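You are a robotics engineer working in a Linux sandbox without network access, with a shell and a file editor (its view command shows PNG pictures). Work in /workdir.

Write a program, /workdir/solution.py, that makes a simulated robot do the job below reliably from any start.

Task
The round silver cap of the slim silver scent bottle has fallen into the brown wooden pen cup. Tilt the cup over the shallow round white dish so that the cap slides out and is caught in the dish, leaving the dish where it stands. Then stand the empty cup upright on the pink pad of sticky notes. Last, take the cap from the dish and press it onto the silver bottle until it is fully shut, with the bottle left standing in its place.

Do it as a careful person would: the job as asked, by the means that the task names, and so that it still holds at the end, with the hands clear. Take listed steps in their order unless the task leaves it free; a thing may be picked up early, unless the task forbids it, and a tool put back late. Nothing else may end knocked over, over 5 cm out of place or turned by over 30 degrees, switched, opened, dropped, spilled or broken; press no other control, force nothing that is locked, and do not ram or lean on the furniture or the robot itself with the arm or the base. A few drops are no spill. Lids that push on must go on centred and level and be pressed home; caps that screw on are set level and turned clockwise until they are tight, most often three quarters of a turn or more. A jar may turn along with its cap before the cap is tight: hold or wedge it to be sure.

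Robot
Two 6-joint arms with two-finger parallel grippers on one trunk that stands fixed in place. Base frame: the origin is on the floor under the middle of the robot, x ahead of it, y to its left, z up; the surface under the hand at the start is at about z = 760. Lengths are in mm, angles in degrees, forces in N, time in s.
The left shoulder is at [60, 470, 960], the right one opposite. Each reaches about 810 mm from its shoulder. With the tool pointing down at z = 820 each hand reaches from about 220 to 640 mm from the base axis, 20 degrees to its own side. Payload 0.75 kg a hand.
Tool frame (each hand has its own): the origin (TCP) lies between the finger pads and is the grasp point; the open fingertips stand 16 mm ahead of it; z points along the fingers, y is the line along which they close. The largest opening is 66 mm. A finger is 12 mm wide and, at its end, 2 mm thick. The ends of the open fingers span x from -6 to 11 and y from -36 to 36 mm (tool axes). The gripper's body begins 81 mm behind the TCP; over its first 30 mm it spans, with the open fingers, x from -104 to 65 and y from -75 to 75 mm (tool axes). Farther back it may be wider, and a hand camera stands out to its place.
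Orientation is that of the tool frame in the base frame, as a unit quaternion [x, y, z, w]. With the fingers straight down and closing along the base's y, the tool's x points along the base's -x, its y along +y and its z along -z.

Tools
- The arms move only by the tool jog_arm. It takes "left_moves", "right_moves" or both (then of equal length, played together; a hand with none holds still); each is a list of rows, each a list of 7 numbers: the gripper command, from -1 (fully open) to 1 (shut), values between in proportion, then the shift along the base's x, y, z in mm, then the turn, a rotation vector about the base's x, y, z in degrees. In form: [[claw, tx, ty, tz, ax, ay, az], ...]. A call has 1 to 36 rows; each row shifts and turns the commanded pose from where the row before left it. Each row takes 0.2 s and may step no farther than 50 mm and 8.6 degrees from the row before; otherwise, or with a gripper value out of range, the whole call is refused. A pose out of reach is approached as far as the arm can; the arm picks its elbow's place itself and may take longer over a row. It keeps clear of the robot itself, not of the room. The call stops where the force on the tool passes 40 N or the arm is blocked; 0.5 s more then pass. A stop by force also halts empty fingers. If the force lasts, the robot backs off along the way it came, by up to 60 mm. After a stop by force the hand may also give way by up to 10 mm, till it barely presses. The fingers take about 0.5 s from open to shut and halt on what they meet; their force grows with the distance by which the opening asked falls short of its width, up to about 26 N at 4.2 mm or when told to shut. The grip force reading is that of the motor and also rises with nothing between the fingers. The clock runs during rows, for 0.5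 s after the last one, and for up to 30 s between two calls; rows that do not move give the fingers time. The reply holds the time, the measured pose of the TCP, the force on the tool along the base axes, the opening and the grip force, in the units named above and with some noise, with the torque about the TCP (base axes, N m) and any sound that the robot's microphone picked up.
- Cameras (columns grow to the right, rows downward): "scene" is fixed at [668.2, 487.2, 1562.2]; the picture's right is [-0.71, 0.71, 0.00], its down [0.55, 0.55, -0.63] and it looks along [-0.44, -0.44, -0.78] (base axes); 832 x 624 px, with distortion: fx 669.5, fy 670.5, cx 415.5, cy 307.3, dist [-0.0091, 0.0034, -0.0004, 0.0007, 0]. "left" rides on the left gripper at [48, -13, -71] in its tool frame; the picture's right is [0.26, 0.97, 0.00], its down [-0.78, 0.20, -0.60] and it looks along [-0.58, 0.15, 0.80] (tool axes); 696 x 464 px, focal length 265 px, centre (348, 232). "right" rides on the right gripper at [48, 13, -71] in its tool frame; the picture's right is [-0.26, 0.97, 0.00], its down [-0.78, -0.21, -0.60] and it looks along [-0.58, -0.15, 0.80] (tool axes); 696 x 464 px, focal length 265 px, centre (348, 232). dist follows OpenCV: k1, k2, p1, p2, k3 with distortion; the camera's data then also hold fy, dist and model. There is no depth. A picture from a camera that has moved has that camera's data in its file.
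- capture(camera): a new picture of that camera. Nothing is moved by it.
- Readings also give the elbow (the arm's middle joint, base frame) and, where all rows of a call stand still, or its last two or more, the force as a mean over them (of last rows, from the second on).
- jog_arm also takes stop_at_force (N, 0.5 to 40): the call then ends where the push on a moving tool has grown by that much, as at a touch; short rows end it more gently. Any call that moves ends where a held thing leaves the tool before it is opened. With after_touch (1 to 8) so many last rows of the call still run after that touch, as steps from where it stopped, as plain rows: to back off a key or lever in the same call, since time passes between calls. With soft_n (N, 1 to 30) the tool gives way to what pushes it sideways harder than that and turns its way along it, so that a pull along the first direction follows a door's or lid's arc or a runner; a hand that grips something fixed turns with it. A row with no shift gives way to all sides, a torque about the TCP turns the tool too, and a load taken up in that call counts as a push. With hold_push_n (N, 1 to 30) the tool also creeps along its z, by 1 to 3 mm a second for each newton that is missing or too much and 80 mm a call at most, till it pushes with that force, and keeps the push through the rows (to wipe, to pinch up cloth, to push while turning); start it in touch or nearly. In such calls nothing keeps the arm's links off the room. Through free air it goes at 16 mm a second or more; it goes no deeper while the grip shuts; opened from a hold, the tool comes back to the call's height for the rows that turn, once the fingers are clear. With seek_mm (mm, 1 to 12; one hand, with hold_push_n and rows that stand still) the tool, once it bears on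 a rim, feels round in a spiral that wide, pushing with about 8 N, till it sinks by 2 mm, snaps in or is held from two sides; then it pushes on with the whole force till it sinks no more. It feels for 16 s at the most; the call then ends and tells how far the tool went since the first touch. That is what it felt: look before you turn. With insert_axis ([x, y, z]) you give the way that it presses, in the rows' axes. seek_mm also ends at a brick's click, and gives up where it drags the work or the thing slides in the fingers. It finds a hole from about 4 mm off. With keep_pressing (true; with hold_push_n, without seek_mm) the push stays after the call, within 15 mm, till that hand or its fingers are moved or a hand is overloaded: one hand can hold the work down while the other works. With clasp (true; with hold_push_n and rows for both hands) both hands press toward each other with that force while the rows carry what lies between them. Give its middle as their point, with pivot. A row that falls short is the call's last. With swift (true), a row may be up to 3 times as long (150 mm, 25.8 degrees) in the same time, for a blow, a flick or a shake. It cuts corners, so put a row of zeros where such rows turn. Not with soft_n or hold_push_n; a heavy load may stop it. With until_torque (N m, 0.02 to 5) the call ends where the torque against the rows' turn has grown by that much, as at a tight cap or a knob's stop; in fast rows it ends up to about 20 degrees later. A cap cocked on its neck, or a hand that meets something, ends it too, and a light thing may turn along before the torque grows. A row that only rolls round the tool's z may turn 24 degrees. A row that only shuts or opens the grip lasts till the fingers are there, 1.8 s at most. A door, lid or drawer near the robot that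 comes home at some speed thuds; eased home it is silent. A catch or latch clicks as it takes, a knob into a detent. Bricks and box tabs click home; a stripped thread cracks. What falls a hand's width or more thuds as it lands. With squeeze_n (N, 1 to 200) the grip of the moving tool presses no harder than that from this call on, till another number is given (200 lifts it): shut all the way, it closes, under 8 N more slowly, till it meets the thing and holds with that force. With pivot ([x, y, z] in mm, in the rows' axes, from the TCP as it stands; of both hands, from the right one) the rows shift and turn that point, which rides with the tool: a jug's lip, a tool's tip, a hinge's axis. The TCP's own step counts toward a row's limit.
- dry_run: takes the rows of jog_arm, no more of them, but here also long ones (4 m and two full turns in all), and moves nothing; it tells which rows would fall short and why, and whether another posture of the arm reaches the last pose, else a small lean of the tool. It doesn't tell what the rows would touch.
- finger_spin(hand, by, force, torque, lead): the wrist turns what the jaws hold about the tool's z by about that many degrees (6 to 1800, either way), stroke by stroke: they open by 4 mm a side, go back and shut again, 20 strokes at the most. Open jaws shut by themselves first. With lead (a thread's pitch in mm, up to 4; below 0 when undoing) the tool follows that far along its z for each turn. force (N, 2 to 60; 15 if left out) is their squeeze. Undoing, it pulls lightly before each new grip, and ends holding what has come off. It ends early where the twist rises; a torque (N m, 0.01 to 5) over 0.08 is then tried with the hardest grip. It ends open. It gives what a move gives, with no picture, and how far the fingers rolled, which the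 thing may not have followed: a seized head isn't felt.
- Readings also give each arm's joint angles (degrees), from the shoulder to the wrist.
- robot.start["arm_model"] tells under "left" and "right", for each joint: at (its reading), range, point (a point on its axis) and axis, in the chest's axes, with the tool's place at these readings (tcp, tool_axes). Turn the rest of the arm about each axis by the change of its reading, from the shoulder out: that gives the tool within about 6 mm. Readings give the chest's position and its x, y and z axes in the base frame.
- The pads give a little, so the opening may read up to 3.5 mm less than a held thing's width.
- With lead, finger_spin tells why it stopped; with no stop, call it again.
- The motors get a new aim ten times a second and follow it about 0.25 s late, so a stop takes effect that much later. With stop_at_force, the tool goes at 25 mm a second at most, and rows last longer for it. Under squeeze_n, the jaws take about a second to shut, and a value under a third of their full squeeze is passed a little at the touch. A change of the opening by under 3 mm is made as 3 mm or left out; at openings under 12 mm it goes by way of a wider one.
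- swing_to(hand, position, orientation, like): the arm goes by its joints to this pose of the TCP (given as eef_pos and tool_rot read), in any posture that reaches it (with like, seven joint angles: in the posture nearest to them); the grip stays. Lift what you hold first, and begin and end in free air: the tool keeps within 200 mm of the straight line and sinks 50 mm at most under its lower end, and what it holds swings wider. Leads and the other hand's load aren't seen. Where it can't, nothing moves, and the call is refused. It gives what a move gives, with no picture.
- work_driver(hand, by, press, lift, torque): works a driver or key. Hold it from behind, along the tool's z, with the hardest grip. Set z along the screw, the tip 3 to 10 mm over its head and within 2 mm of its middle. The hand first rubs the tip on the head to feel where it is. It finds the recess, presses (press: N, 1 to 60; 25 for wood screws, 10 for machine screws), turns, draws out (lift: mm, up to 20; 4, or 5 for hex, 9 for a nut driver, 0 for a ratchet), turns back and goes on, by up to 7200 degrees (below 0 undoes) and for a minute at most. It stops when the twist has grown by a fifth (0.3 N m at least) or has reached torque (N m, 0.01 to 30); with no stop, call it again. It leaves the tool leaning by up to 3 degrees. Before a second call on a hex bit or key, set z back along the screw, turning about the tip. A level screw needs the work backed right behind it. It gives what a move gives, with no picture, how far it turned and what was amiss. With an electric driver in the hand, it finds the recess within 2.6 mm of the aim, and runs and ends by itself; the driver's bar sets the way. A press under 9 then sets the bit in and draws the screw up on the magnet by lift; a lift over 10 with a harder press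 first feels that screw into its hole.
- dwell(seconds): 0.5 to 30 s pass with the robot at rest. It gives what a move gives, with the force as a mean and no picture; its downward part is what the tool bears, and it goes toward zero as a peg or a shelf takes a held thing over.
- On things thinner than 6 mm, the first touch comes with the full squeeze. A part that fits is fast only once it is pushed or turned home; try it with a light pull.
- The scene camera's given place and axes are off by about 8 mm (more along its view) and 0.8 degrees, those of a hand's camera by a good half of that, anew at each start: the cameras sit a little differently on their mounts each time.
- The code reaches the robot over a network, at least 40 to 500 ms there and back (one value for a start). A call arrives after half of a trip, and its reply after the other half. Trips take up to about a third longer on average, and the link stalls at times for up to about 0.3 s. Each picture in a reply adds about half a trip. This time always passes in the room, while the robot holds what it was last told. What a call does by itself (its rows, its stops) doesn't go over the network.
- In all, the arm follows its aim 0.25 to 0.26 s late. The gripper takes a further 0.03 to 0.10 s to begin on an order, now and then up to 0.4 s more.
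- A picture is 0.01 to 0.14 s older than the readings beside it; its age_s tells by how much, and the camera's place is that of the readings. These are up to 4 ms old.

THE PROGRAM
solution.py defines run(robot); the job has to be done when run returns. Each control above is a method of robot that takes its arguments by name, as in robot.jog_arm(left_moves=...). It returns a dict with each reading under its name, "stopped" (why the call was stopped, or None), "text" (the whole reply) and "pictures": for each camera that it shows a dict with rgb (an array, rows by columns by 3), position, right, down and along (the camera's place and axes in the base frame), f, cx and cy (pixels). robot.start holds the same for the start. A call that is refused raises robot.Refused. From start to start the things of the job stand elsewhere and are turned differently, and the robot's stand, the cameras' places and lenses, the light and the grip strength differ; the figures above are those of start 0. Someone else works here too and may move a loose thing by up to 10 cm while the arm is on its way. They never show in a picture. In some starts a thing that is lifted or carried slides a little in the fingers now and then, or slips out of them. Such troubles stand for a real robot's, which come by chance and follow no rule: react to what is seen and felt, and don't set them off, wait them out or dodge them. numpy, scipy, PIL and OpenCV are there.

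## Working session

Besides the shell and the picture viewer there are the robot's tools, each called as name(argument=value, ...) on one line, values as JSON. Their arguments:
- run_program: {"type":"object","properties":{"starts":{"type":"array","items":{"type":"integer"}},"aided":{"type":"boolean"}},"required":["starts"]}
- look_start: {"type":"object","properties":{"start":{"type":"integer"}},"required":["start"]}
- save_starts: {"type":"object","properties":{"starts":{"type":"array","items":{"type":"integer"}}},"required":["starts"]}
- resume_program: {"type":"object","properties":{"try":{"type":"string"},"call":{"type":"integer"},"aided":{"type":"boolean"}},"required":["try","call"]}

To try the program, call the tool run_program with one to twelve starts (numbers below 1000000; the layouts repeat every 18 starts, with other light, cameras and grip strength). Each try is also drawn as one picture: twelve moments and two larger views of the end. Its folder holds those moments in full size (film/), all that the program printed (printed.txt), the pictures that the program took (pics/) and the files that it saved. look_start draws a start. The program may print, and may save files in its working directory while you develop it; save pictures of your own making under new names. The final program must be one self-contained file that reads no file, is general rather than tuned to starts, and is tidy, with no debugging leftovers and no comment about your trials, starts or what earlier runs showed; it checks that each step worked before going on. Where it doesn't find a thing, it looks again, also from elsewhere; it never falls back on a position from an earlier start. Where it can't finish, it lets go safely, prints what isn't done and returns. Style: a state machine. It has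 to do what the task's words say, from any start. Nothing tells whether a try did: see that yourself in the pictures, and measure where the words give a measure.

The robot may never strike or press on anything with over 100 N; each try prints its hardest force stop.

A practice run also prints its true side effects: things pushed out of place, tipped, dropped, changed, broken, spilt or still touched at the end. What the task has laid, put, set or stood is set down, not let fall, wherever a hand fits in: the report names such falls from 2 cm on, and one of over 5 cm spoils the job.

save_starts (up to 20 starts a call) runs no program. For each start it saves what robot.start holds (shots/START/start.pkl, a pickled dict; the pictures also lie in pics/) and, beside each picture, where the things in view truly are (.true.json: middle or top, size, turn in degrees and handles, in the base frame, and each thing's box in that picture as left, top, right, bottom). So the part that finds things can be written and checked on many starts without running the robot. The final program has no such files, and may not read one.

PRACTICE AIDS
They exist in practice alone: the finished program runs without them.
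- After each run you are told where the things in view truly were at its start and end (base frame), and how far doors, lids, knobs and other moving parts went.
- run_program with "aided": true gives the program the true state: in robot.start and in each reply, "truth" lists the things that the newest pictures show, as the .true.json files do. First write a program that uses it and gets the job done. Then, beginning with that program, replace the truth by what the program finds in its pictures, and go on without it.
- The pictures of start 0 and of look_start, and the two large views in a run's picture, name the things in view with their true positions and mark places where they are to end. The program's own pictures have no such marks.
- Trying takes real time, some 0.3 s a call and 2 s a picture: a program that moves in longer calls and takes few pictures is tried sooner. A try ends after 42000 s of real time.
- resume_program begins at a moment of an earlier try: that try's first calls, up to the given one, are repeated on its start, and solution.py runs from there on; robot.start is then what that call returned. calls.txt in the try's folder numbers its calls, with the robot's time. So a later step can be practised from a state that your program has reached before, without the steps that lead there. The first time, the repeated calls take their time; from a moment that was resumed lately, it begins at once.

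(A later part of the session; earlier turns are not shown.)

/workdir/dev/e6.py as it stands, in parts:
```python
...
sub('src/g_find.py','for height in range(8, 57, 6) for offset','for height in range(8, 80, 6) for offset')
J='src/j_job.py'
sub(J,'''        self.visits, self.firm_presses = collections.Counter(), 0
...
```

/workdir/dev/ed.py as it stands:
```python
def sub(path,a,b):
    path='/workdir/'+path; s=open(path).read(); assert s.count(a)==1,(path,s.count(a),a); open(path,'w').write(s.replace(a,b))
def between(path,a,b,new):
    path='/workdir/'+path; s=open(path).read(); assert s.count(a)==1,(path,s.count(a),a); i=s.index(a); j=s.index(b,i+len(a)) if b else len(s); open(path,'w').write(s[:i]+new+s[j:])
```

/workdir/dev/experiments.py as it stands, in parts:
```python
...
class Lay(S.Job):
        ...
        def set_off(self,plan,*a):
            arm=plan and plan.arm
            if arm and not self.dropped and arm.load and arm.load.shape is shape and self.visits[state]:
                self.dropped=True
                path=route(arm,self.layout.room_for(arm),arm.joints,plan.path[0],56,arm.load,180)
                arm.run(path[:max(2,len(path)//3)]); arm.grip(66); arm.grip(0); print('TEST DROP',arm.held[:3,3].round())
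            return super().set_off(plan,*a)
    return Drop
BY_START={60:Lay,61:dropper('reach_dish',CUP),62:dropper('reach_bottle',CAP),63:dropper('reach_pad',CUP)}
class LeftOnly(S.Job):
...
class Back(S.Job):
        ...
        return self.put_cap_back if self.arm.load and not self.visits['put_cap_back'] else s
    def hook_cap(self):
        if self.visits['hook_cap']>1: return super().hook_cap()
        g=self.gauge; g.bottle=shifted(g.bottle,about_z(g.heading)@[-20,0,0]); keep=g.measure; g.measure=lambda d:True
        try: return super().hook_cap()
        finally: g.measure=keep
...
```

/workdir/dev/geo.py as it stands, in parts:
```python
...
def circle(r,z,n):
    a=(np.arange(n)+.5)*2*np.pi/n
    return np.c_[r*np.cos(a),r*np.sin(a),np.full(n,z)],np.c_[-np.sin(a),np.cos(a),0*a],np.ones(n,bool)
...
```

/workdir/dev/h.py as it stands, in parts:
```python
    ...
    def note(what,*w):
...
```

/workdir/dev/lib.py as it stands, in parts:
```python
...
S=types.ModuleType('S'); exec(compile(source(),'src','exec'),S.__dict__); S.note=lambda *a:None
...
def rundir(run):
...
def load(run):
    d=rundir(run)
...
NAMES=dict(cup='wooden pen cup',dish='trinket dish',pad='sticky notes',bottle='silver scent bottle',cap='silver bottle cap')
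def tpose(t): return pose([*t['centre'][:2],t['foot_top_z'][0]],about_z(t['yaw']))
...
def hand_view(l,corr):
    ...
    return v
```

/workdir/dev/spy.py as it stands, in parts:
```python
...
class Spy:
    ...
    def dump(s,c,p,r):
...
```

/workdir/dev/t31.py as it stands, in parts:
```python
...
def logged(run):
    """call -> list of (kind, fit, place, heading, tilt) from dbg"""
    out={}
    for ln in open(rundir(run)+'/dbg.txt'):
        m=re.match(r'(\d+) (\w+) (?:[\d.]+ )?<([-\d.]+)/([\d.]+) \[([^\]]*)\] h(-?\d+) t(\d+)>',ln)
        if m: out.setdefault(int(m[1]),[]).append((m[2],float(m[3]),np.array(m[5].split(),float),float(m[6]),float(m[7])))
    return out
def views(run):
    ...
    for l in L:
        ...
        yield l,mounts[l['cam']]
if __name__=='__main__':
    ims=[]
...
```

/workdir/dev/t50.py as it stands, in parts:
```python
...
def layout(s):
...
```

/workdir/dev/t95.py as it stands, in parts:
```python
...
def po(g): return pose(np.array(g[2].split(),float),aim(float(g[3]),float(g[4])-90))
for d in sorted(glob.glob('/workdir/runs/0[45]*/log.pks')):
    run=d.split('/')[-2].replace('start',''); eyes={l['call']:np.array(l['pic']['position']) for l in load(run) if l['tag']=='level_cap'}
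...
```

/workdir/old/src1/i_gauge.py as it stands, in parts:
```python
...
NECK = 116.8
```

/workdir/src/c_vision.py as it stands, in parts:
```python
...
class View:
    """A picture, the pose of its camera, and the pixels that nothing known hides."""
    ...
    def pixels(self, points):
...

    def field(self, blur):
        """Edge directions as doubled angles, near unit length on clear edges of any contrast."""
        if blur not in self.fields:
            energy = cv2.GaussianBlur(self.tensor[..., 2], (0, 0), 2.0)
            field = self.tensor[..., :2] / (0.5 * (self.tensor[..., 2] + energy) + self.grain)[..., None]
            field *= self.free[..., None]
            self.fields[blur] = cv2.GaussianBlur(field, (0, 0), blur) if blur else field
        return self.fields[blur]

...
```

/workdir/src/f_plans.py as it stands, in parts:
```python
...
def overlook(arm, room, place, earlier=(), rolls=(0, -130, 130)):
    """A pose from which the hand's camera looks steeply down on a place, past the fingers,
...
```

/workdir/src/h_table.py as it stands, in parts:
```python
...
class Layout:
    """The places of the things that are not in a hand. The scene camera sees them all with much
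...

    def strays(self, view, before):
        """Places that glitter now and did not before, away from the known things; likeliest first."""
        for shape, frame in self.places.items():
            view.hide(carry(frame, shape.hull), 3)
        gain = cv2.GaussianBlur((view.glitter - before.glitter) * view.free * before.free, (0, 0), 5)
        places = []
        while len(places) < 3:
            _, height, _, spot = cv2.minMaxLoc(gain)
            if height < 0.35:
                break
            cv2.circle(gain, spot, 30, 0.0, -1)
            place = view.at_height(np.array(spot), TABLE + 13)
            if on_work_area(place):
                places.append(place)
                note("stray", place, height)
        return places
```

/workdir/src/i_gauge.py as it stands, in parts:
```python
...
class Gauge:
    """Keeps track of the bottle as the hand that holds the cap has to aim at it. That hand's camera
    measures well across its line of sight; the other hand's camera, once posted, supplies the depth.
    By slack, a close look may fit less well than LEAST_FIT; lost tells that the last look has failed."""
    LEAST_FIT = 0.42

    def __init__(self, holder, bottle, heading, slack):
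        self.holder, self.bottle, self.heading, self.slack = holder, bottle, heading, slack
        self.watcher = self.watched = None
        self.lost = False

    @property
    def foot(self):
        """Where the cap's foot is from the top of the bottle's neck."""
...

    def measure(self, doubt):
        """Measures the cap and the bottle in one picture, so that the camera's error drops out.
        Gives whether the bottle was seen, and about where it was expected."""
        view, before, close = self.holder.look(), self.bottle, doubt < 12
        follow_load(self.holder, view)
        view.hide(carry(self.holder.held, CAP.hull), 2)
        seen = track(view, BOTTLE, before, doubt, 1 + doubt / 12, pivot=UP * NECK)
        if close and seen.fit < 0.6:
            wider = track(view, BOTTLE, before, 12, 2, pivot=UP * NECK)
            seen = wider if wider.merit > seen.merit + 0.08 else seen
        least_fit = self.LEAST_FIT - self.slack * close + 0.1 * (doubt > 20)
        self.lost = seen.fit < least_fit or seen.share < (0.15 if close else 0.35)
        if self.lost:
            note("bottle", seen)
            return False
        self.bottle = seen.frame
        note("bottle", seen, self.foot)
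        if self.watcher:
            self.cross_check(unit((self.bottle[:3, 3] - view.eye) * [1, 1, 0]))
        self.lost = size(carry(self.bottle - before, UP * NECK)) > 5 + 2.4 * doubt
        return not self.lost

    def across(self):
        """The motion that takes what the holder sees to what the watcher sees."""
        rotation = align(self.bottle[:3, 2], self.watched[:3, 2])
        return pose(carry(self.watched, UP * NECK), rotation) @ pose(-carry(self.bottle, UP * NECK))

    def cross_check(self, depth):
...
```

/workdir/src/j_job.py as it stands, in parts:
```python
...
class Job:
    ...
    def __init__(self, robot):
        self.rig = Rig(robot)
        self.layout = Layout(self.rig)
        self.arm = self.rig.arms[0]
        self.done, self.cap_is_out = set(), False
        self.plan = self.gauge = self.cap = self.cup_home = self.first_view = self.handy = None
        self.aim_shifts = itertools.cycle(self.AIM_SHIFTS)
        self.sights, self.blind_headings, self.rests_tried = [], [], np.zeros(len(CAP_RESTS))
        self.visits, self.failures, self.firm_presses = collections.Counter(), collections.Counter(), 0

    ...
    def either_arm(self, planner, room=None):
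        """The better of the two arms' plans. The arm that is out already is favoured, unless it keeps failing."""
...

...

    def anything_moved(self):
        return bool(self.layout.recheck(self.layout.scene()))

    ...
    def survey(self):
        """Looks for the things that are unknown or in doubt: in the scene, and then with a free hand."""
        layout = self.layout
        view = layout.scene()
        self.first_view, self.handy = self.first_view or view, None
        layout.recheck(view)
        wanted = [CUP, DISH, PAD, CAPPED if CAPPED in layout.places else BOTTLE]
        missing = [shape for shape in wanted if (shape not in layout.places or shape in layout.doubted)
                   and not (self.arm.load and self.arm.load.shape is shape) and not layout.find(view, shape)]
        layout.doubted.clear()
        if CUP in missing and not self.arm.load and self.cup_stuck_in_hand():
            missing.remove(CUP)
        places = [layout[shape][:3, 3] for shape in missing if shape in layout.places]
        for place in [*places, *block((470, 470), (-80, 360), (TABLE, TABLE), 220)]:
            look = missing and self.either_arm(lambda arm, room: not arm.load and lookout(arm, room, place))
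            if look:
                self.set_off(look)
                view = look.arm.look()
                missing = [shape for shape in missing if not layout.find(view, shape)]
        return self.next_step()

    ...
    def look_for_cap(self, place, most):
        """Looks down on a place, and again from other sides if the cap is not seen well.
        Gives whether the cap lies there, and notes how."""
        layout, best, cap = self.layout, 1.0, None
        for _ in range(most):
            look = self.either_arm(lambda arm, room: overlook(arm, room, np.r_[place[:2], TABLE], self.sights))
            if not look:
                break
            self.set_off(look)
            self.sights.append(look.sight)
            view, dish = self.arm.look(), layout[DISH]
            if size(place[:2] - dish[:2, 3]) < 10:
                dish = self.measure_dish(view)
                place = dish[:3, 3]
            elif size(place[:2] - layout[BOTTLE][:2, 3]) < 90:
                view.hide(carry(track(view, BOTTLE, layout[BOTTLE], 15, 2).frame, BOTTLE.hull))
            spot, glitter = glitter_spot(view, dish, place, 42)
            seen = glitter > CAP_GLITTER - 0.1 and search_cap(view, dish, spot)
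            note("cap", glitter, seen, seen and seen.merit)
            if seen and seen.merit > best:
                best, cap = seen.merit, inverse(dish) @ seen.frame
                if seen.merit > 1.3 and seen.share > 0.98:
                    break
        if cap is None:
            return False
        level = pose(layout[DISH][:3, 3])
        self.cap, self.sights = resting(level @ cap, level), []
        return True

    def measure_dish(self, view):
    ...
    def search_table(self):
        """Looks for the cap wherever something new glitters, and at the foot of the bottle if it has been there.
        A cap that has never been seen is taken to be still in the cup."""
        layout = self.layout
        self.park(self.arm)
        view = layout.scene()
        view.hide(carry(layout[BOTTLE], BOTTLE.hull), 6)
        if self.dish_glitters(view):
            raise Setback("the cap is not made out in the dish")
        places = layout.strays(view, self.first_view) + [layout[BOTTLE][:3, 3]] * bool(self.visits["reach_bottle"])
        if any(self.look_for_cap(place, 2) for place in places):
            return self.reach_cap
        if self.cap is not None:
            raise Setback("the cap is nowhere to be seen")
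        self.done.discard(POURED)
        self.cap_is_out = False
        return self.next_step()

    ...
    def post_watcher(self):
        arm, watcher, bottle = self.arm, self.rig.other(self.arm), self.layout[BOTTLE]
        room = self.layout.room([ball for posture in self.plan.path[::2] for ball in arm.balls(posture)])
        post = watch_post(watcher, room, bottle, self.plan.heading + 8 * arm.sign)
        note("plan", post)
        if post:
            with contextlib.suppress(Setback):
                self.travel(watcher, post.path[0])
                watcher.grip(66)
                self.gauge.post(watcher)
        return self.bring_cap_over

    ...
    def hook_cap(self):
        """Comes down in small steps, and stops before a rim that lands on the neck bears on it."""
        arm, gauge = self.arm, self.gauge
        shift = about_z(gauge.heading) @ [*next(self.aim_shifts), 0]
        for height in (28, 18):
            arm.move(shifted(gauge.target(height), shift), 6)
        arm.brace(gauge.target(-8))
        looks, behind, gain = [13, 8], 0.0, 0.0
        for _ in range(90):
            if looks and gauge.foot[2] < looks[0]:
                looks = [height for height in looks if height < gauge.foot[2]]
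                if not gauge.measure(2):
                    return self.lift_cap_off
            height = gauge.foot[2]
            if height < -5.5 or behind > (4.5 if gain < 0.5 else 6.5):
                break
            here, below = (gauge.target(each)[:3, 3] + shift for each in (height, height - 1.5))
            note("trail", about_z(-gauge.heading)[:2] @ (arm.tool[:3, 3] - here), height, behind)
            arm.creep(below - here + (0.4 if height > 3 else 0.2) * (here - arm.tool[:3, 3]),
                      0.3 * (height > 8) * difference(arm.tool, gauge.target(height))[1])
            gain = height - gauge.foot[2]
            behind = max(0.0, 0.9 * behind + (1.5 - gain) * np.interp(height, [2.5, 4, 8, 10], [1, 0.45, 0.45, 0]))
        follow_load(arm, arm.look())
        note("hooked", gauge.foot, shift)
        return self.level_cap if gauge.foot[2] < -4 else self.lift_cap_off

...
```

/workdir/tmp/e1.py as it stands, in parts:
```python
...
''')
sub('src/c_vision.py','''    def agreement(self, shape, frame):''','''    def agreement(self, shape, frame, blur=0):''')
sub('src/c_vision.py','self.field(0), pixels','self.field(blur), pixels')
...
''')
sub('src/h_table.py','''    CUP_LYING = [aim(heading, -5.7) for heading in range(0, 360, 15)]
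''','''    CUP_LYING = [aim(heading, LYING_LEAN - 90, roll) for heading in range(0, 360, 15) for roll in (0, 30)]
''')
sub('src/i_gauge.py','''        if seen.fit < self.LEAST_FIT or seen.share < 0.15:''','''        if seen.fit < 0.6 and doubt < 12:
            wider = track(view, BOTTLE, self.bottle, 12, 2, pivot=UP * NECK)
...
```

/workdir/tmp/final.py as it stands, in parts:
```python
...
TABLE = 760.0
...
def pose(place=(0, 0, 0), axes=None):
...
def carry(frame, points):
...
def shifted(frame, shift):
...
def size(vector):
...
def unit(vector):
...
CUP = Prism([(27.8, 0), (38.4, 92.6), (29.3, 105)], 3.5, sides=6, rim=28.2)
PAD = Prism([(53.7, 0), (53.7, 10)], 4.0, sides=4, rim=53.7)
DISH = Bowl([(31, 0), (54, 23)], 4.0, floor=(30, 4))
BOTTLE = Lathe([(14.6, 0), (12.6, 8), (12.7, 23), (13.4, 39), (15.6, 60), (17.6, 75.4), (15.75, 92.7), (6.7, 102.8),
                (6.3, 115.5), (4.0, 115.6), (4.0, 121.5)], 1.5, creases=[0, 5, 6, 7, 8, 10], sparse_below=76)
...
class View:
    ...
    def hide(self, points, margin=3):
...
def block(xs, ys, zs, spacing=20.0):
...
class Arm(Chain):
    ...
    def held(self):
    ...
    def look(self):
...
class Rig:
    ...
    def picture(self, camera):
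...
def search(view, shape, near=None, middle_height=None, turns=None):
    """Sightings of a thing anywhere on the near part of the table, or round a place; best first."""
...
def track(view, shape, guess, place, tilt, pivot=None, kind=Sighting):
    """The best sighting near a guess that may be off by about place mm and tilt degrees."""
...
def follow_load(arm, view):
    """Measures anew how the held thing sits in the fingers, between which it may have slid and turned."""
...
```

View /workdir/tmp/m.png

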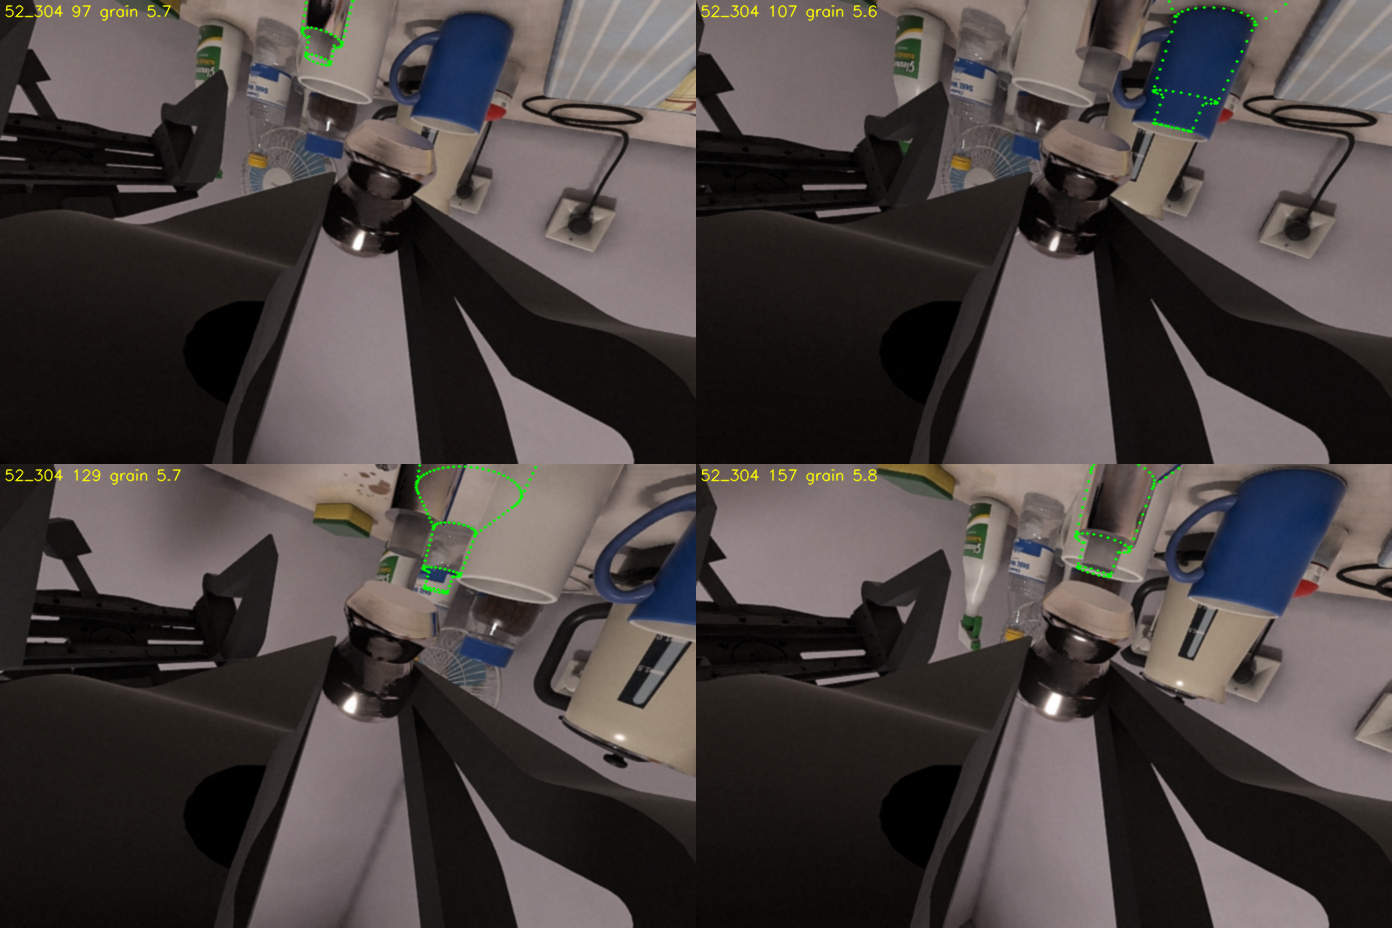

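```bash
cd /workdir/dev; cat > t97.py <<'E'
from t31 import *
P=r'<([-\d.]+)/([\d.]+) \[([^\]]*)\] h(-?\d+) t(\d+)>'
def po(g): return pose(np.array(g[2].split(),float),aim(float(g[3]),float(g[4])-90))
def vec(s): return np.array(s.split(),float)
def cases():
  for d in sorted(glob.glob('/workdir/runs/0[45]*/log.pks')):
    run=d.split('/')[-2].replace('start','')
    if run<'045' or run in('052_306',): continue
    C={}; prior=None
    for ln in open(rundir(run)+'/dbg.txt'):
        w=ln.split()
        if ln.startswith('--'): st=w[1]
        if not w or not w[0].isdigit(): continue
        g=re.findall(P,ln)
        if w[1]=='load': held=po(g[0])
        if w[1] in('bottle','cross'):
            if w[1]=='bottle' and st!='reach_bottle' and prior is not None and (t:=re.search(r'\| \[(.*?)\]',ln)):
                C[int(w[0])]=dict(st=st,prior=prior,held=held,true=vec(t[1])-19.6*held[:3,2]-UP*98,run=run,call=int(w[0]))
            f=re.search(r'[>\d] \[([^\]]*)\] \|',ln)
            if f:
                if w[1]=='bottle': ax=po(g[0])[:3,:3]
                prior=pose(held[:3,3]-vec(f[1])-ax[:,2]*NECK,ax)
    for l,m in views(run):
        if l['call'] in C:
            c=C[l['call']]; v=hand_view(l,m); v.hide(carry(c['held'],CAP.hull),2); yield c,v
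if __name__=='__main__':
    out=[]
    for c,v in cases():
        d=dict(bring_cap_over=5,hook_cap=2).get(c['st'],3); r=dict(c)
        for name,p in(('n',d),('m',d+2),('w',min(8,d+4))):
            s=track(v,BOTTLE,c['prior'],p,1+p/12,pivot=UP*NECK)
            r[name]=(s.fit,s.share,size(c['held'][:3,3]-carry(s.frame,UP*NECK)-c['true']),size(carry(s.frame-c['prior'],UP*NECK)))
        r['p']=size(c['held'][:3,3]-carry(c['prior'],UP*NECK)-c['true']); out.append(r)
    pickle.dump(out,open('/workdir/tmp/t97.pkl','wb'))
    for st in('bring_cap_over','hook_cap','lift_cap_off','level_cap'):
        R=[r for r in out if r['st']==st]; print(st,len(R),'prior',np.percentile([r['p'] for r in R],[50,90,100]).round(1))
        for k in'nmw':
            a=np.array([r[k] for r in R]); print('  ',k,'fit',np.percentile(a[:,0],[0,3,10,50]).round(2),'err',np.percentile(a[:,2],[50,90,97,100]).round(1))
    for r in out:
        if r['n'][0]<0.5 or r['m'][2]>6: print(r['run'],r['call'],r['st'],round(r['p'],1),*[np.round(r[k],2) for k in'nmw'])
E
time python3 t97.py
```

```text
bring_cap_over 30 prior [ 3.8  7.5 11.2]
   n fit [0.26 0.59 0.72 0.81] err [2.8 6.2 7.1 8. ]
   m fit [0.26 0.49 0.65 0.81] err [ 2.9  6.3  8.6 12.1]
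   w fit [0.4  0.51 0.64 0.81] err [ 2.9  7.2 14.3 27. ]
hook_cap 72 prior [2.8 4.9 6.9]
   n fit [0.17 0.35 0.53 0.75] err [2.7 5.3 6.1 6.8]
   m fit [0.26 0.35 0.59 0.75] err [3.  5.2 6.6 7.4]
   w fit [0.2  0.38 0.59 0.75] err [3.  5.3 6.8 7.5]
lift_cap_off 8 prior [3.  4.7 6.1]
   n fit [0.68 0.68 0.7  0.87] err [2.3 4.7 4.9 4.9]
   m fit [0.69 0.7  0.71 0.87] err [2.3 4.7 4.9 4.9]
   w fit [0.69 0.69 0.71 0.87] err [2.3 4.7 4.9 4.9]
level_cap 28 prior [3.4 6.2 9.5]
   n fit [0.26 0.35 0.46 0.52] err [2.7 5.2 7.6 7.7]
   m fit [0.14 0.36 0.45 0.54] err [2.8 7.7 8.4 9.9]
   w fit [0.14 0.35 0.46 0.53] err [ 3.4  8.9 10.5 11.8]
045_41 91 bring_cap_over 10.2 [0.73 0.7  8.05 4.45] [0.73 0.7  8.09 4.45] [0.73 0.7  8.09 4.45]
045_41 127 level_cap 9.5 [0.57 0.54 7.6  4.97] [0.56 0.54 7.72 5.01] [0.51 0.54 8.36 5.32]
046_200 230 level_cap 4.0 [0.49 0.46 3.61 0.79] [0.48 0.44 6.54 3.97] [0.52 0.46 4.3  0.97]
046_201 123 level_cap 2.7 [0.53 0.49 2.8  4.26] [0.47 0.52 8.12 8.07] [0.48 0.52 8.4  8.28]
046_204 130 level_cap 2.9 [0.49 0.52 2.61 1.06] [0.49 0.52 2.46 1.2 ] [0.49 0.52 2.47 1.2 ]
046_208 119 bring_cap_over 11.2 [0.26 0.26 6.42 5.82] [0.26 0.26 5.89 6.93] [ 0.4   0.27 27.02 18.91]
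046_208 153 level_cap 5.9 [0.5  0.45 4.29 2.86] [0.51 0.45 4.36 2.92] [0.5  0.45 4.16 2.98]
047_211 124 level_cap 1.4 [0.44 0.52 2.47 3.71] [0.41 0.54 3.48 2.67] [0.44 0.53 2.55 3.78]
047_212 102 bring_cap_over 4.7 [0.92 0.23 6.16 5.  ] [0.92 0.23 6.25 5.06] [0.92 0.23 6.23 5.05]
047_212 112 hook_cap 3.8 [0.37 0.27 5.4  3.27] [0.8  0.27 5.41 3.95] [0.83 0.27 4.98 3.51]
047_212 136 level_cap 5.3 [0.26 0.46 7.69 5.9 ] [0.14 0.46 7.73 5.23] [ 0.14  0.46 11.84 10.01]
047_214 170 level_cap 2.4 [0.51 0.5  3.64 2.23] [0.59 0.54 9.85 7.65] [ 0.58  0.54 10.22  8.05]
047_215 162 level_cap 6.5 [0.49 0.58 4.37 2.42] [0.45 0.57 2.15 4.44] [0.52 0.6  4.01 9.85]
047_217 175 level_cap 6.7 [0.48 0.51 2.84 6.26] [0.5  0.5  2.73 6.4 ] [0.51 0.5  2.75 6.38]
050_301 117 level_cap 2.5 [0.47 0.56 4.68 2.69] [0.47 0.56 4.74 2.74] [0.47 0.56 4.74 2.74]
050_304 123 hook_cap 4.1 [0.74 0.67 6.36 3.03] [0.74 0.67 6.62 3.25] [0.73 0.67 7.14 3.7 ]
050_304 140 hook_cap 3.5 [0.77 0.76 6.17 7.47] [0.78 0.76 6.56 7.81] [0.78 0.76 6.79 8.02]
050_304 147 hook_cap 6.9 [0.82 0.73 6.77 0.89] [0.83 0.73 6.68 0.89] [0.83 0.73 6.69 0.91]
050_304 190 level_cap 2.1 [0.49 0.53 2.74 1.14] [0.5  0.54 6.32 4.27] [ 0.53  0.54 10.17  8.12]
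051_304 160 hook_cap 3.9 [0.34 0.29 4.6  3.55] [0.34 0.29 4.82 3.58] [0.2  0.28 5.88 4.01]
052_304 97 bring_cap_over 5.0 [0.98 0.26 4.39 7.84] [ 0.53  0.27 12.09 11.77] [ 0.53  0.27 12.39 12.01]
052_304 107 hook_cap 4.8 [0.4  0.31 4.69 3.61] [0.4  0.31 4.67 3.65] [0.4  0.31 4.67 3.94]
052_304 121 bring_cap_over 7.3 [0.96 0.23 6.96 5.65] [0.96 0.23 7.   5.66] [0.96 0.23 7.05 5.68]
052_304 129 hook_cap 5.1 [0.17 0.31 5.46 2.68] [0.26 0.31 7.43 6.56] [0.26 0.31 7.5  6.67]
052_304 152 hook_cap 4.6 [0.39 0.28 5.58 3.04] [0.42 0.28 5.21 3.37] [0.42 0.28 5.3  3.66]
052_304 205 level_cap 3.8 [0.37 0.46 2.27 2.38] [0.44 0.43 3.09 3.87] [0.4  0.44 3.33 3.29]
052_310 107 hook_cap 4.1 [0.35 0.37 4.24 2.48] [0.34 0.37 3.76 2.05] [0.37 0.37 2.96 2.07]
052_310 130 level_cap 3.8 [0.5  0.48 1.95 2.65] [0.5  0.48 1.97 2.64] [0.52 0.48 2.88 2.02]
real	0m57.579s
user	0m56.723s
sys	0m0.987s
```

```bash
cd /workdir/dev; cat > t98.py <<'E'
from t97 import *
for c,v in cases():
    d=dict(bring_cap_over=5,hook_cap=2).get(c['st'],3); pv=UP*NECK
    def row(s): return np.round((s.fit,s.share,size(c['held'][:3,3]-carry(s.frame,pv)-c['true']),size(carry(s.frame-c['prior'],pv))),2)
    n=track(v,BOTTLE,c['prior'],d,1+d/12,pivot=pv)
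    if n.fit>=0.6: continue
    t=time.time(); r=2+d; out=[]
    for place,tilt in((2,2),(2,4)):
        F=[track(v,BOTTLE,shifted(c['prior'],s),place,tilt,pivot=pv) for s in block((-r,r),(-r,r),(-r/2,r/2),r)]
        out.append(row(max(F,key=lambda s:s.fit-0.015*size(carry(s.frame-c['prior'],pv)))))
    print(c['run'],c['call'],c['st'][:5],row(n),*out,round(time.time()-t,1))
E
time python3 t98.py
```

```text
045_41 127 level [0.57 0.54 7.6  4.97] [0.64 0.53 7.98 5.01] [0.64 0.53 8.12 5.  ] 2.2
045_44 146 level [0.55 0.45 2.77 1.88] [0.59 0.45 2.12 2.46] [0.59 0.45 2.14 2.47] 2.1
046_200 211 hook_ [0.56 0.43 1.84 0.68] [0.59 0.41 2.27 0.5 ] [0.59 0.41 2.27 0.53] 2.1
046_200 230 level [0.49 0.46 3.61 0.79] [0.54 0.42 2.3  2.92] [0.55 0.42 2.32 2.94] 2.1
046_201 123 level [0.53 0.49 2.8  4.26] [0.59 0.49 2.05 4.01] [0.62 0.49 2.07 4.22] 2.2
046_202 163 level [0.51 0.52 2.14 3.13] [0.55 0.53 2.7  1.65] [0.55 0.53 2.74 1.63] 2.2
046_204 130 level [0.49 0.52 2.61 1.06] [0.49 0.52 2.52 1.19] [0.52 0.53 5.49 3.39] 2.1
046_206 154 level [0.52 0.46 6.51 3.22] [0.61 0.43 3.39 2.11] [0.62 0.42 2.87 3.05] 2.1
046_208 119 bring [0.26 0.26 6.42 5.82] [0.71 0.25 5.7  5.59] [0.7  0.25 6.   5.35] 2.1
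046_208 153 level [0.5  0.45 4.29 2.86] [0.62 0.42 3.63 3.74] [0.62 0.43 3.69 3.66] 2.1
047_211 124 level [0.44 0.52 2.47 3.71] [0.46 0.54 3.3  3.08] [0.45 0.52 2.64 2.24] 2.2
047_212 112 hook_ [0.37 0.27 5.4  3.27] [0.83 0.26 4.52 3.09] [0.83 0.26 4.4  2.98] 2.1
047_212 136 level [0.26 0.46 7.69 5.9 ] [0.39 0.46 6.48 5.57] [0.43 0.45 4.87 4.08] 2.1
047_214 170 level [0.51 0.5  3.64 2.23] [0.55 0.51 3.65 2.69] [0.6  0.51 8.18 5.84] 2.2
047_215 162 level [0.49 0.58 4.37 2.42] [0.59 0.58 4.35 2.17] [0.6  0.58 4.54 1.95] 2.2
047_217 175 level [0.48 0.51 2.84 6.26] [0.72 0.44 1.01 7.66] [0.74 0.44 1.08 7.63] 2.2
048_203 170 level [0.53 0.5  2.57 3.87] [0.52 0.51 3.81 2.5 ] [0.62 0.5  4.3  2.8 ] 2.2
050_301 117 level [0.47 0.56 4.68 2.69] [0.63 0.53 3.47 3.12] [0.64 0.53 3.72 3.3 ] 2.3
050_304 168 hook_ [0.53 0.55 2.26 4.8 ] [0.82 0.58 2.16 5.24] [0.82 0.58 2.17 5.24] 2.3
050_304 190 level [0.49 0.53 2.74 1.14] [0.67 0.53 2.48 2.78] [0.67 0.53 2.51 2.82] 2.3
051_304 160 hook_ [0.34 0.29 4.6  3.55] [0.93 0.28 3.95 4.11] [0.93 0.28 3.94 4.09] 2.1
051_304 165 hook_ [0.58 0.41 4.06 1.4 ] [0.63 0.42 3.89 2.38] [0.62 0.42 3.9  2.13] 2.1
051_304 216 level [0.59 0.42 3.4  1.94] [0.62 0.43 3.5  1.68] [0.65 0.42 3.79 1.57] 2.1
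052_301 188 level [0.56 0.58 1.63 4.15] [0.65 0.59 2.32 5.25] [0.68 0.6  2.6  5.52] 2.2
052_304 107 hook_ [0.4  0.31 4.69 3.61] [0.98 0.28 3.49 4.01] [0.98 0.28 3.49 4.01] 2.2
052_304 129 hook_ [0.17 0.31 5.46 2.68] [0.82 0.28 4.19 4.3 ] [0.82 0.28 4.18 4.3 ] 2.1
052_304 152 hook_ [0.39 0.28 5.58 3.04] [1.02 0.27 3.61 3.87] [1.02 0.27 3.63 3.86] 2.1
052_304 157 hook_ [0.5  0.36 4.79 2.45] [0.99 0.33 3.9  2.66] [0.99 0.33 3.89 2.61] 2.2
052_304 205 level [0.37 0.46 2.27 2.38] [0.44 0.44 3.28 3.9 ] [0.45 0.43 5.07 5.12] 2.2
052_310 107 hook_ [0.35 0.37 4.24 2.48] [0.87 0.35 2.44 2.62] [0.87 0.35 2.43 2.63] 2.2
052_310 130 level [0.5  0.48 1.95 2.65] [0.51 0.47 3.28 2.12] [0.51 0.48 3.2  2.04] 2.2
real	1m42.495s
user	1m42.228s
sys	0m0.351s
```

```bash
cd /workdir/dev; python3 - <<'E'
from ed import *
G='src/i_gauge.py'
between(G,'    def measure(self, doubt):','    def across(self):','''    def jump(self, bottle):
        return size(carry(bottle - self.bottle, UP * NECK))

    def sight(self, view, doubt):
        """The bottle in the holder's picture. From close by, its outline changes so much
        with its place that the places round about are tried one by one."""
        if doubt > self.CLOSE:
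            return track(view, BOTTLE, self.bottle, doubt, 1 + doubt / 12, pivot=UP * NECK)
        found = [track(view, BOTTLE, shifted(self.bottle, shift * (2 + doubt)), 2, 3, pivot=UP * NECK)
                 for shift in block((-1, 1), (-1, 1), (-0.5, 0.5), 1)]
        return max(found, key=lambda each: each.fit * (each.share > 0.15) - 0.015 * self.jump(each.frame))

    def measure(self, doubt):
        """Measures the cap and the bottle in one picture, so that the camera's error drops out.
        Gives whether the bottle was seen, and about where it was expected."""
        view, before, close = self.holder.look(), self.bottle, doubt <= self.CLOSE
        follow_load(self.holder, view)
        view.hide(carry(self.holder.held, CAP.hull), 2)
        seen = self.sight(view, doubt)
        least_fit = self.LEAST_FIT - self.slack * close + 0.1 * (doubt > 20)
        self.lost = seen.fit < least_fit or seen.share < (0.15 if close else 0.35)
        if self.lost:
            note("bottle", seen)
            return False
        self.bottle = seen.frame
        note("bottle", seen, self.foot)
        if self.watcher:
            self.cross_check(unit((self.bottle[:3, 3] - view.eye) * [1, 1, 0]))
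        self.lost = self.jump(before) > 5 + 2.4 * doubt
        return not self.lost

''')
sub(G,'    LEAST_FIT = 0.42\n','    LEAST_FIT, CLOSE = 0.42, 8\n')
E
grep -B3 -A8 "^-- reach_cap" ../runs/052_start306/dbg.txt | tail -28 | cut -c1-150
```

```text
312 cap 0.38 False False | cap [434.0, -96.0, 772.0] t90
-- reach_cap 312 851.3
312 plan left [ 45.  46.  80. -10.  24.  -6.] spare 1 pitch 59 opening=35 | 
-- take_cap 314 877.8
315 cap <0.27/0.93 [533.1  35.7 789. ] h122 t95> 0.77 | cap [434.0, -96.0, 772.0] t90
315 other <0.30/0.98 [540.9  65.  766.7] h-85 t86> 1.09 | 
Setback in take_cap: the left arm cannot make a straight move.
-- recover 315 877.8
-- survey 318 891.2
319 moved [] | cup [422.0, 357.0, 822.0] t0 dish [405.0, 81.0, 772.0] t0 pad [421.0, 358.0, 765.0] t0 bottle [357.0, -24.0, 819.0] t0 cap [434.0, -96.
--
355 cap 0.58 <0.24/0.94 [409.6 -69.8 766.8] h-33 t82> 1.06 | cap [434.0, -96.0, 772.0] t90
355 plan left [ 67.  30. 100. -38.  29.  64.] spare 22 pitch 58  | 
357 cap 0.37 False False | cap [434.0, -96.0, 772.0] t90
-- reach_cap 357 1026.7
357 plan right [45. 49. 66.  4. 65. 76.] spare 3 pitch 86 opening=42 | 
-- take_cap 361 1050.5
362 cap <0.21/1.00 [424.6 -85.6 771.4] h-29 t79> 0.74 | cap [434.0, -96.0, 772.0] t90
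362 other <0.57/1.00 [ 427.1 -112.2  774.4] h66 t89> 1.27 | 
-- reach_cap 362 1050.5
Setback in reach_cap: no hand can take the cap as it lies.
-- recover 362 1050.5
-- survey 366 1086.8
367 moved [] | cup [422.0, 357.0, 822.0] t0 dish [405.0, 81.0, 772.0] t0 pad [421.0, 358.0, 765.0] t0 bottle [357.0, -24.0, 819.0] t0 cap [434.0, -96.
-- find_cap 367 1086.8
367 plan left [47. 32. 85. -0. 58. -0.] spare 40 pitch 85  | 
369 dish <1.05/0.77 [404.7  84.6 758.5] h53 t1> | dish [405.0, 81.0, 772.0] t0
369 cap 0.53 False False | cap [434.0, -96.0, 772.0] t90
```

```bash
cd /workdir/dev; python3 - <<'E'
from ed import *
H='src/h_table.py'; J='src/j_job.py'
between(H,'    def strays(self, view, before):',None,'''    def strays(self, views, earlier):
        """Places that glitter in one of the views and did not in the earlier view
        of the same camera, away from the known things; likeliest first."""
        spots = np.array([block((x, x), (-400, 700), (TABLE + 13,) * 2, 4) for x in range(215, 740, 4)])
        gain = np.zeros(spots.shape[:2], np.float32)
        for view, before in zip(views, earlier):
            for shape, frame in self.places.items():
                view.hide(carry(frame, shape.hull), 3 if view.fixed else 14)
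            new = view.glitter_at(spots, 0) - cv2.dilate(before.glitter_at(spots, 1), np.ones((3, 3), np.uint8))
            gain = np.maximum(gain, cv2.GaussianBlur(np.maximum(new, 0), (0, 0), 1.7))
        places = []
        while len(places) < 3:
            _, height, _, spot = cv2.minMaxLoc(gain)
            if height < 0.3:
                break
            cv2.circle(gain, spot, 12, 0.0, -1)
            places.append(spots[spot[::-1]])
            note("stray", places[-1], height)
        return places
''')
sub('src/c_vision.py','''    def field(self, blur):''','''    def glitter_at(self, grid, unseen):
        """The glitter at a grid of places; those out of sight get the value unseen."""
        glitter = np.where(self.free, self.glitter, unseen).astype(np.float32)
        return cv2.remap(glitter, self.pixels(grid).astype(np.float32), None, cv2.INTER_LINEAR, borderValue=unseen)

    def field(self, blur):''')
sub(J,'self.cup_home = self.first_view = self.handy','self.cup_home = self.first_views = self.handy')
sub(J,'''        self.first_view, self.handy = self.first_view or view, None
''','''        self.first_views, self.handy = self.first_views or [view, *self.hand_views()], None
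''')
sub(J,'''    def anything_moved(self):''','''    def hand_views(self):
        return [arm.look() for arm in self.rig.arms]

    def anything_moved(self):''')
sub(J,'''        places = layout.strays(view, self.first_view) + [layout[BOTTLE][:3, 3]] * bool(self.visits["reach_bottle"])
''','''        places = layout.strays([view, *self.hand_views()], self.first_views)
        if self.visits["hook_cap"]:
            places.append(layout[BOTTLE][:3, 3])
''')
between(J,'        layout, best, cap = self.layout, 1.0, None','            spot, glitter = glitter_spot','''        layout = self.layout
        at_dish = size(place[:2] - layout[DISH][:2, 3]) < 10
        best, cap = 1.0 if at_dish else 1.2, None
        for _ in range(most):
            look = self.either_arm(lambda arm, room: overlook(arm, room, np.r_[place[:2], TABLE], self.sights))
            if not look:
                break
            self.set_off(look)
            self.sights.append(look.sight)
            view, dish = self.arm.look(), layout[DISH]
            if at_dish:
                dish = self.measure_dish(view)
                place = dish[:3, 3]
            elif size(place[:2] - layout[BOTTLE][:2, 3]) < 90:
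                view.hide(carry(track(view, BOTTLE, layout[BOTTLE], 15, 2).frame, BOTTLE.hull))
''')
E
python3 build.py; python3 - <<'E'
from lib import *
for run in ('50_310','41_62'):
    try: L=load(run)
    except Exception as e: print(e); continue
    sc=[l for l in L if l['cam']=='scene']; a=[l for l in sc if l['tag']=='survey'][0]; b=[l for l in sc if l['tag']=='search_table'][0]
    lay=Layout(None); T={t['name']:t for t in b['truth']}
    lay.places={s:tpose(T[NAMES[k]]) for s,k in((CUP,'cup'),(DISH,'dish'),(PAD,'pad'),(BOTTLE,'bottle'))}
    v=View(b['pic'])
    for s in lay.places: lay.places[s]=track(v,s,lay.places[s],8,1).frame
    S.note=print; lay.strays([v],[View(a['pic'])]); print(T.get(NAMES['cap'],{}).get('centre'))
E
echo "BY_START={306:Beside,302:Beside,305:dropper('reach_bottle',CAP)}" >> experiments.py
```

```text
2339 lines
None
[Errno 2] No such file or directory: '/workdir/runs/041_start62/log.pkl'
```

run_program(starts=[302,305,306,304], aided=true)

```text
start 302: the program ran to its end; ended at 1211 s after 426 calls; force stops 1, the hardest at 40 N; side effects: chrome scent/cap tipped; picture: runs/053_start302/film.png
truly, at the start (base frame, mm): wooden pen cup middle [487.0, 248.0, 812.0], turned 91.0 degrees; trinket dish middle [471.0, 95.0, 772.0], turned 118.0 degrees; sticky notes middle [380.0, 324.0, 765.0], turned 115.0 degrees; silver scent bottle middle [424.0, -116.0, 819.0], turned -115.0 degrees; mug middle [645.0, -230.0, 807.0], turned -80.0 degrees; teaspoon middle [540.0, -270.0, 767.0], turned -78.0 degrees; mug middle [715.0, -130.0, 807.0], turned -125.0 degrees
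truly, at the end (base frame, mm): wooden pen cup middle [385.0, 319.0, 822.0], turned 48.0 degrees; trinket dish middle [471.0, 95.0, 772.0], turned 118.0 degrees; sticky notes middle [380.0, 324.0, 765.0], turned 115.0 degrees; silver scent bottle middle [424.0, -116.0, 819.0], turned -115.0 degrees
truly, parts that move: iron heat dial turns from 0 (shut) to 270 (open) degrees: 0 at the start, 0 to 0 on the way, 0 at the end; dial turns from 0 (shut) to 355 (open) degrees: 0 at the start, 0 to 0 on the way, 0 at the end; kettle switch turns from 0 (shut) to 14 (open) degrees: 0 at the start, 0 to 0 on the way, 0 at the end; spray bottle trigger turns from 0 (shut) to 20 (open) degrees: -0 at the start, -0 to -0 on the way, -0 at the end; desk fan speed dial turns from 0 (shut) to 120 (open) degrees: 0 at the start, 0 to 0 on the way, 0 at the end
Setback in press_cap: the cap is not on the bottle. Setback in reach_cap: no hand can take the cap as it lies. Setback in reach_cap: no hand can take the cap as it lies. Setback in reach_cap: no hand can take the cap as it lies. Setback in reach_cap: no hand can take the cap as it lies. Setback in reach_cap: no hand can take the cap as it lies. Setback in reach_cap: no hand can take the cap as it lies. Setback in reach_cap: no hand can take the cap as it lies. Setback in reach_cap: no hand can take the cap as it lies. Setback in reach_cap: no hand can take the cap as it lies. Setback in take_cap: the right arm was stopped in a small step. Setback in reach_cap: no hand can take the cap as it lies. Giving up: find_cap has been tried too often. ++Not done:

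start 305: the program ran to its end; ended at 524 s after 276 calls; force stops 0; side effects: none; picture: runs/053_start305/film.png
truly, at the start (base frame, mm): wooden pen cup middle [397.0, 133.0, 812.0], turned -86.0 degrees; trinket dish middle [472.0, -9.0, 772.0], turned -108.0 degrees; sticky notes middle [457.0, 238.0, 765.0], turned -90.0 degrees; silver scent bottle middle [420.0, -122.0, 819.0], turned 130.0 degrees; silver bottle cap middle [397.0, 133.0, 787.0], turned -86.0 degrees
truly, at the end (base frame, mm): wooden pen cup middle [464.0, 232.0, 822.0], turned -47.0 degrees; trinket dish middle [471.0, -9.0, 772.0], turned -108.0 degrees; sticky notes middle [457.0, 238.0, 765.0], turned -90.0 degrees; silver scent bottle middle [418.0, -121.0, 819.0], turned 133.0 degrees; silver bottle cap middle [418.0, -121.0, 886.0], turned 79.0 degrees; teaspoon middle [540.0, -370.0, 767.0], turned -78.0 degrees
truly, parts that move: dial turns from 0 (shut) to 355 (open) degrees: 0 at the start, 0 to 0 on the way, 0 at the end; iron heat dial turns from 0 (shut) to 270 (open) degrees: 0 at the start, 0 to 0 on the way, 0 at the end; spray bottle trigger turns from 0 (shut) to 20 (open) degrees: -0 at the start, -0 to -0 on the way, -0 at the end; desk fan vanes turns from 0 (shut) to 180 (open) degrees: 0 at the start, 0 to 0 on the way, 0 at the end; kettle switch turns from 0 (shut) to 14 (open) degrees: 0 at the start, 0 to 0 on the way, 0 at the end; kettle lid turns from 0 (shut) to 82 (open) degrees: -0 at the start, -0 to -0 on the way, -0 at the end
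Setback in lay_cap: the cap has slipped out of the fingers. +++

start 306: the program ran to its end; ended at 569 s after 287 calls; force stops 0; side effects: none; picture: runs/053_start306/film.png
truly, at the start (base frame, mm): wooden pen cup middle [451.0, 201.0, 812.0], turned -167.0 degrees; trinket dish middle [405.0, 81.0, 772.0], turned 174.0 degrees; sticky notes middle [421.0, 358.0, 765.0], turned 78.0 degrees; silver scent bottle middle [357.0, -24.0, 819.0], turned -131.0 degrees; mobile phone middle [525.0, 475.0, 765.0], turned 76.0 degrees; mug middle [595.0, -280.0, 807.0], turned -80.0 degrees; mug middle [665.0, -180.0, 807.0], turned -125.0 degrees; creased handkerchief middle [668.0, 147.0, 777.0], its own corners [[526.0, 285.0, 778.0], [528.0, 26.0, 780.0], [793.0, 20.0, 777.0], [791.0, 279.0, 781.0]], 100% lying open; power bank middle [515.0, 575.0, 771.0], turned 108.0 degrees; table ironing board middle [665.0, 150.0, 768.0], turned -90.0 degrees; teaspoon middle [490.0, -320.0, 767.0], turned -78.0 degrees
truly, at the end (base frame, mm): wooden pen cup middle [423.0, 357.0, 822.0], turned -91.0 degrees; trinket dish middle [405.0, 82.0, 772.0], turned 174.0 degrees; sticky notes middle [421.0, 358.0, 765.0], turned 78.0 degrees; silver scent bottle middle [354.0, -21.0, 819.0], turned -129.0 degrees; teaspoon middle [490.0, -320.0, 767.0], turned -78.0 degrees; mobile phone middle [525.0, 475.0, 765.0], turned 76.0 degrees; power bank middle [515.0, 575.0, 771.0], turned 108.0 degrees; sponge middle [540.0, -610.0, 776.0]
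truly, parts that move: dial turns from 0 (shut) to 355 (open) degrees: 0 at the start, 0 to 0 on the way, 0 at the end
Setback in press_cap: the cap is not on the bottle. +++

start 304: the program ran to its end; ended at 367 s after 184 calls; force stops 0; side effects: none; picture: runs/053_start304/film.png
truly, at the start (base frame, mm): wooden pen cup middle [341.0, 176.0, 812.0], turned -26.0 degrees; trinket dish middle [355.0, 47.0, 772.0], turned -10.0 degrees; sticky notes middle [302.0, 380.0, 765.0], turned 169.0 degrees; silver scent bottle middle [420.0, -135.0, 819.0], turned 121.0 degrees; silver bottle cap middle [341.0, 176.0, 787.0], turned -26.0 degrees; mug middle [595.0, -280.0, 807.0], turned -80.0 degrees; mug middle [665.0, -180.0, 807.0], turned -125.0 degrees; teaspoon middle [490.0, -320.0, 767.0], turned -78.0 degrees
truly, at the end (base frame, mm): wooden pen cup middle [301.0, 370.0, 822.0], turned -40.0 degrees; trinket dish middle [355.0, 47.0, 772.0], turned -10.0 degrees; sticky notes middle [302.0, 380.0, 765.0], turned 169.0 degrees; silver scent bottle middle [419.0, -136.0, 819.0], turned 122.0 degrees; silver bottle cap middle [419.0, -136.0, 886.0], turned -99.0 degrees; teaspoon middle [490.0, -320.0, 767.0], turned -78.0 degrees; mobile phone middle [525.0, 475.0, 765.0], turned 76.0 degrees
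truly, parts that move: dial turns from 0 (shut) to 355 (open) degrees: 0 at the start, 0 to 0 on the way, 0 at the end; kettle switch turns from 0 (shut) to 14 (open) degrees: 0 at the start, 0 to 0 on the way, 0 at the end; kettle lid turns from 0 (shut) to 82 (open) degrees: -0 at the start, -0 to -0 on the way, -0 at the end; spray bottle trigger turns from 0 (shut) to 20 (open) degrees: -0 at the start, -0 to -0 on the way, -0 at the end
+++
```

```bash
cd /workdir/dev; python3 sm.py 53_304 | cut -c300-; grep -h stray ../runs/053_start30[256]/dbg.txt | head -8;  sed -n '/not on the bottle/,$p' ../runs/053_start302/dbg.txt | grep "cap .*<" | cut -c1-130 | head -8; grep -B12 "small step" ../runs/053_start302/dbg.txt | cut -c1-200
```

```text
p58] (dish0.84 cap0.50) [r e79. s31 p72] (dish0.86 cap0.60) [r e64. s0 p77] TAKE_CAP@85 (cap0.45 load0.59) [r e129. s48 p11] (load0.64 bottle0.69) POST_WATCHER@106 [l e76. s9 p48] (post0.58) (load0.59 bottle0.66 cross0.47) HOOK_CAP@112 SLID5/10@137 (load0.66 bottle0.72 cross0.49) hk-6. [ 2. 4. 112.] t19 b2 (load0.61 bottle0.57 cross0.65) [r e81. s49 p86] PRESS_CAP@151 <snap@172> (capped0.87)

147 stray [ 551. -148.  773.] 0.84 | 
147 stray [ 499. -192.  773.] 0.60 | 
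147 stray [ 551. -208.  773.] 0.59 | 
176 stray [ 547. -164.  773.] 0.84 | 
176 stray [ 499. -192.  773.] 0.60 | 
176 stray [259. 168. 773.] 0.41 | 
203 stray [ 543. -164.  773.] 0.84 | 
203 stray [ 499. -192.  773.] 0.68 | 
149 cap 0.79 <0.55/1.00 [ 521.4 -159.3  768.9] h-37 t80> 1.19 | cap [530.0, -178.0, 772.0] t90
157 cap 0.88 <0.55/1.00 [ 516.5 -160.6  773.5] h-36 t86> 1.33 | cap [530.0, -178.0, 772.0] t90
178 cap 0.84 <0.56/1.00 [ 519.8 -157.6  769.3] h-38 t81> 1.30 | cap [530.0, -178.0, 772.0] t90
182 cap 0.81 <0.58/0.73 [ 488.9 -156.6  761.7] h-35 t85> 1.04 | cap [530.0, -178.0, 772.0] t90
205 cap 0.76 <0.41/0.98 [ 505.3 -169.5  768.8] h-30 t87> 1.03 | cap [530.0, -178.0, 772.0] t90
208 cap 0.88 <0.60/1.00 [ 514.3 -158.9  773.4] h-37 t84> 1.35 | cap [530.0, -178.0, 772.0] t90
229 cap 0.86 <0.58/1.00 [ 520.1 -158.   769.9] h-38 t81> 1.37 | cap [530.0, -178.0, 772.0] t90
250 cap 0.84 <0.56/1.00 [ 520.9 -157.9  769.1] h-38 t80> 1.28 | cap [530.0, -178.0, 772.0] t90
375 cap 0.84 <0.57/1.00 [ 520.1 -157.6  769.2] h-39 t81> 1.30 | cap [530.0, -178.0, 772.0] t90
375 plan right [  18.   24.  108. -109.  -28.  -49.] spare 25 pitch 45  | 
379 cap 0.86 <0.59/1.00 [ 489.2 -157.4  762. ] h-35 t86> 1.35 | cap [530.0, -178.0, 772.0] t90
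-- reach_cap 379 1091.5
379 plan right [  21.   44.   84. -134.  -50.   19.] spare -3 pitch 54 opening=35 | 
-- take_cap 381 1108.0
382 cap <0.73/1.00 [ 491.2 -165.5  765.8] h-34 t87> 1.39 | cap [530.0, -178.0, 772.0] t90
382 other <0.73/1.00 [ 491.1 -165.4  765.8] h-35 t88> 1.39 | 
384 cap <0.71/1.00 [ 491.  -165.2  765.6] h-35 t87> 1.31 | cap [530.0, -178.0, 772.0] t90
387 cap <0.71/1.00 [ 491.3 -164.   766.1] h-34 t87> 1.09 | cap [530.0, -178.0, 772.0] t90
393 cap <0.67/1.00 [ 491.8 -162.8  765.6] h-35 t87> 1.01 | cap [530.0, -178.0, 772.0] t90
   [call 399 jog_arm stopped in row 1 (right hand): the force on the tool passed its limit at 40 N (the readings are from after the stop); the commanded pose is now the measured one [] ]
Setback in take_cap: the right arm was stopped in a small step.
```

```bash
cd /workdir/dev; echo "BY_START={}" >> experiments.py; rm -rf ../old/src12; cp -r ../src ../old/src12
```

```text
(no output)
```

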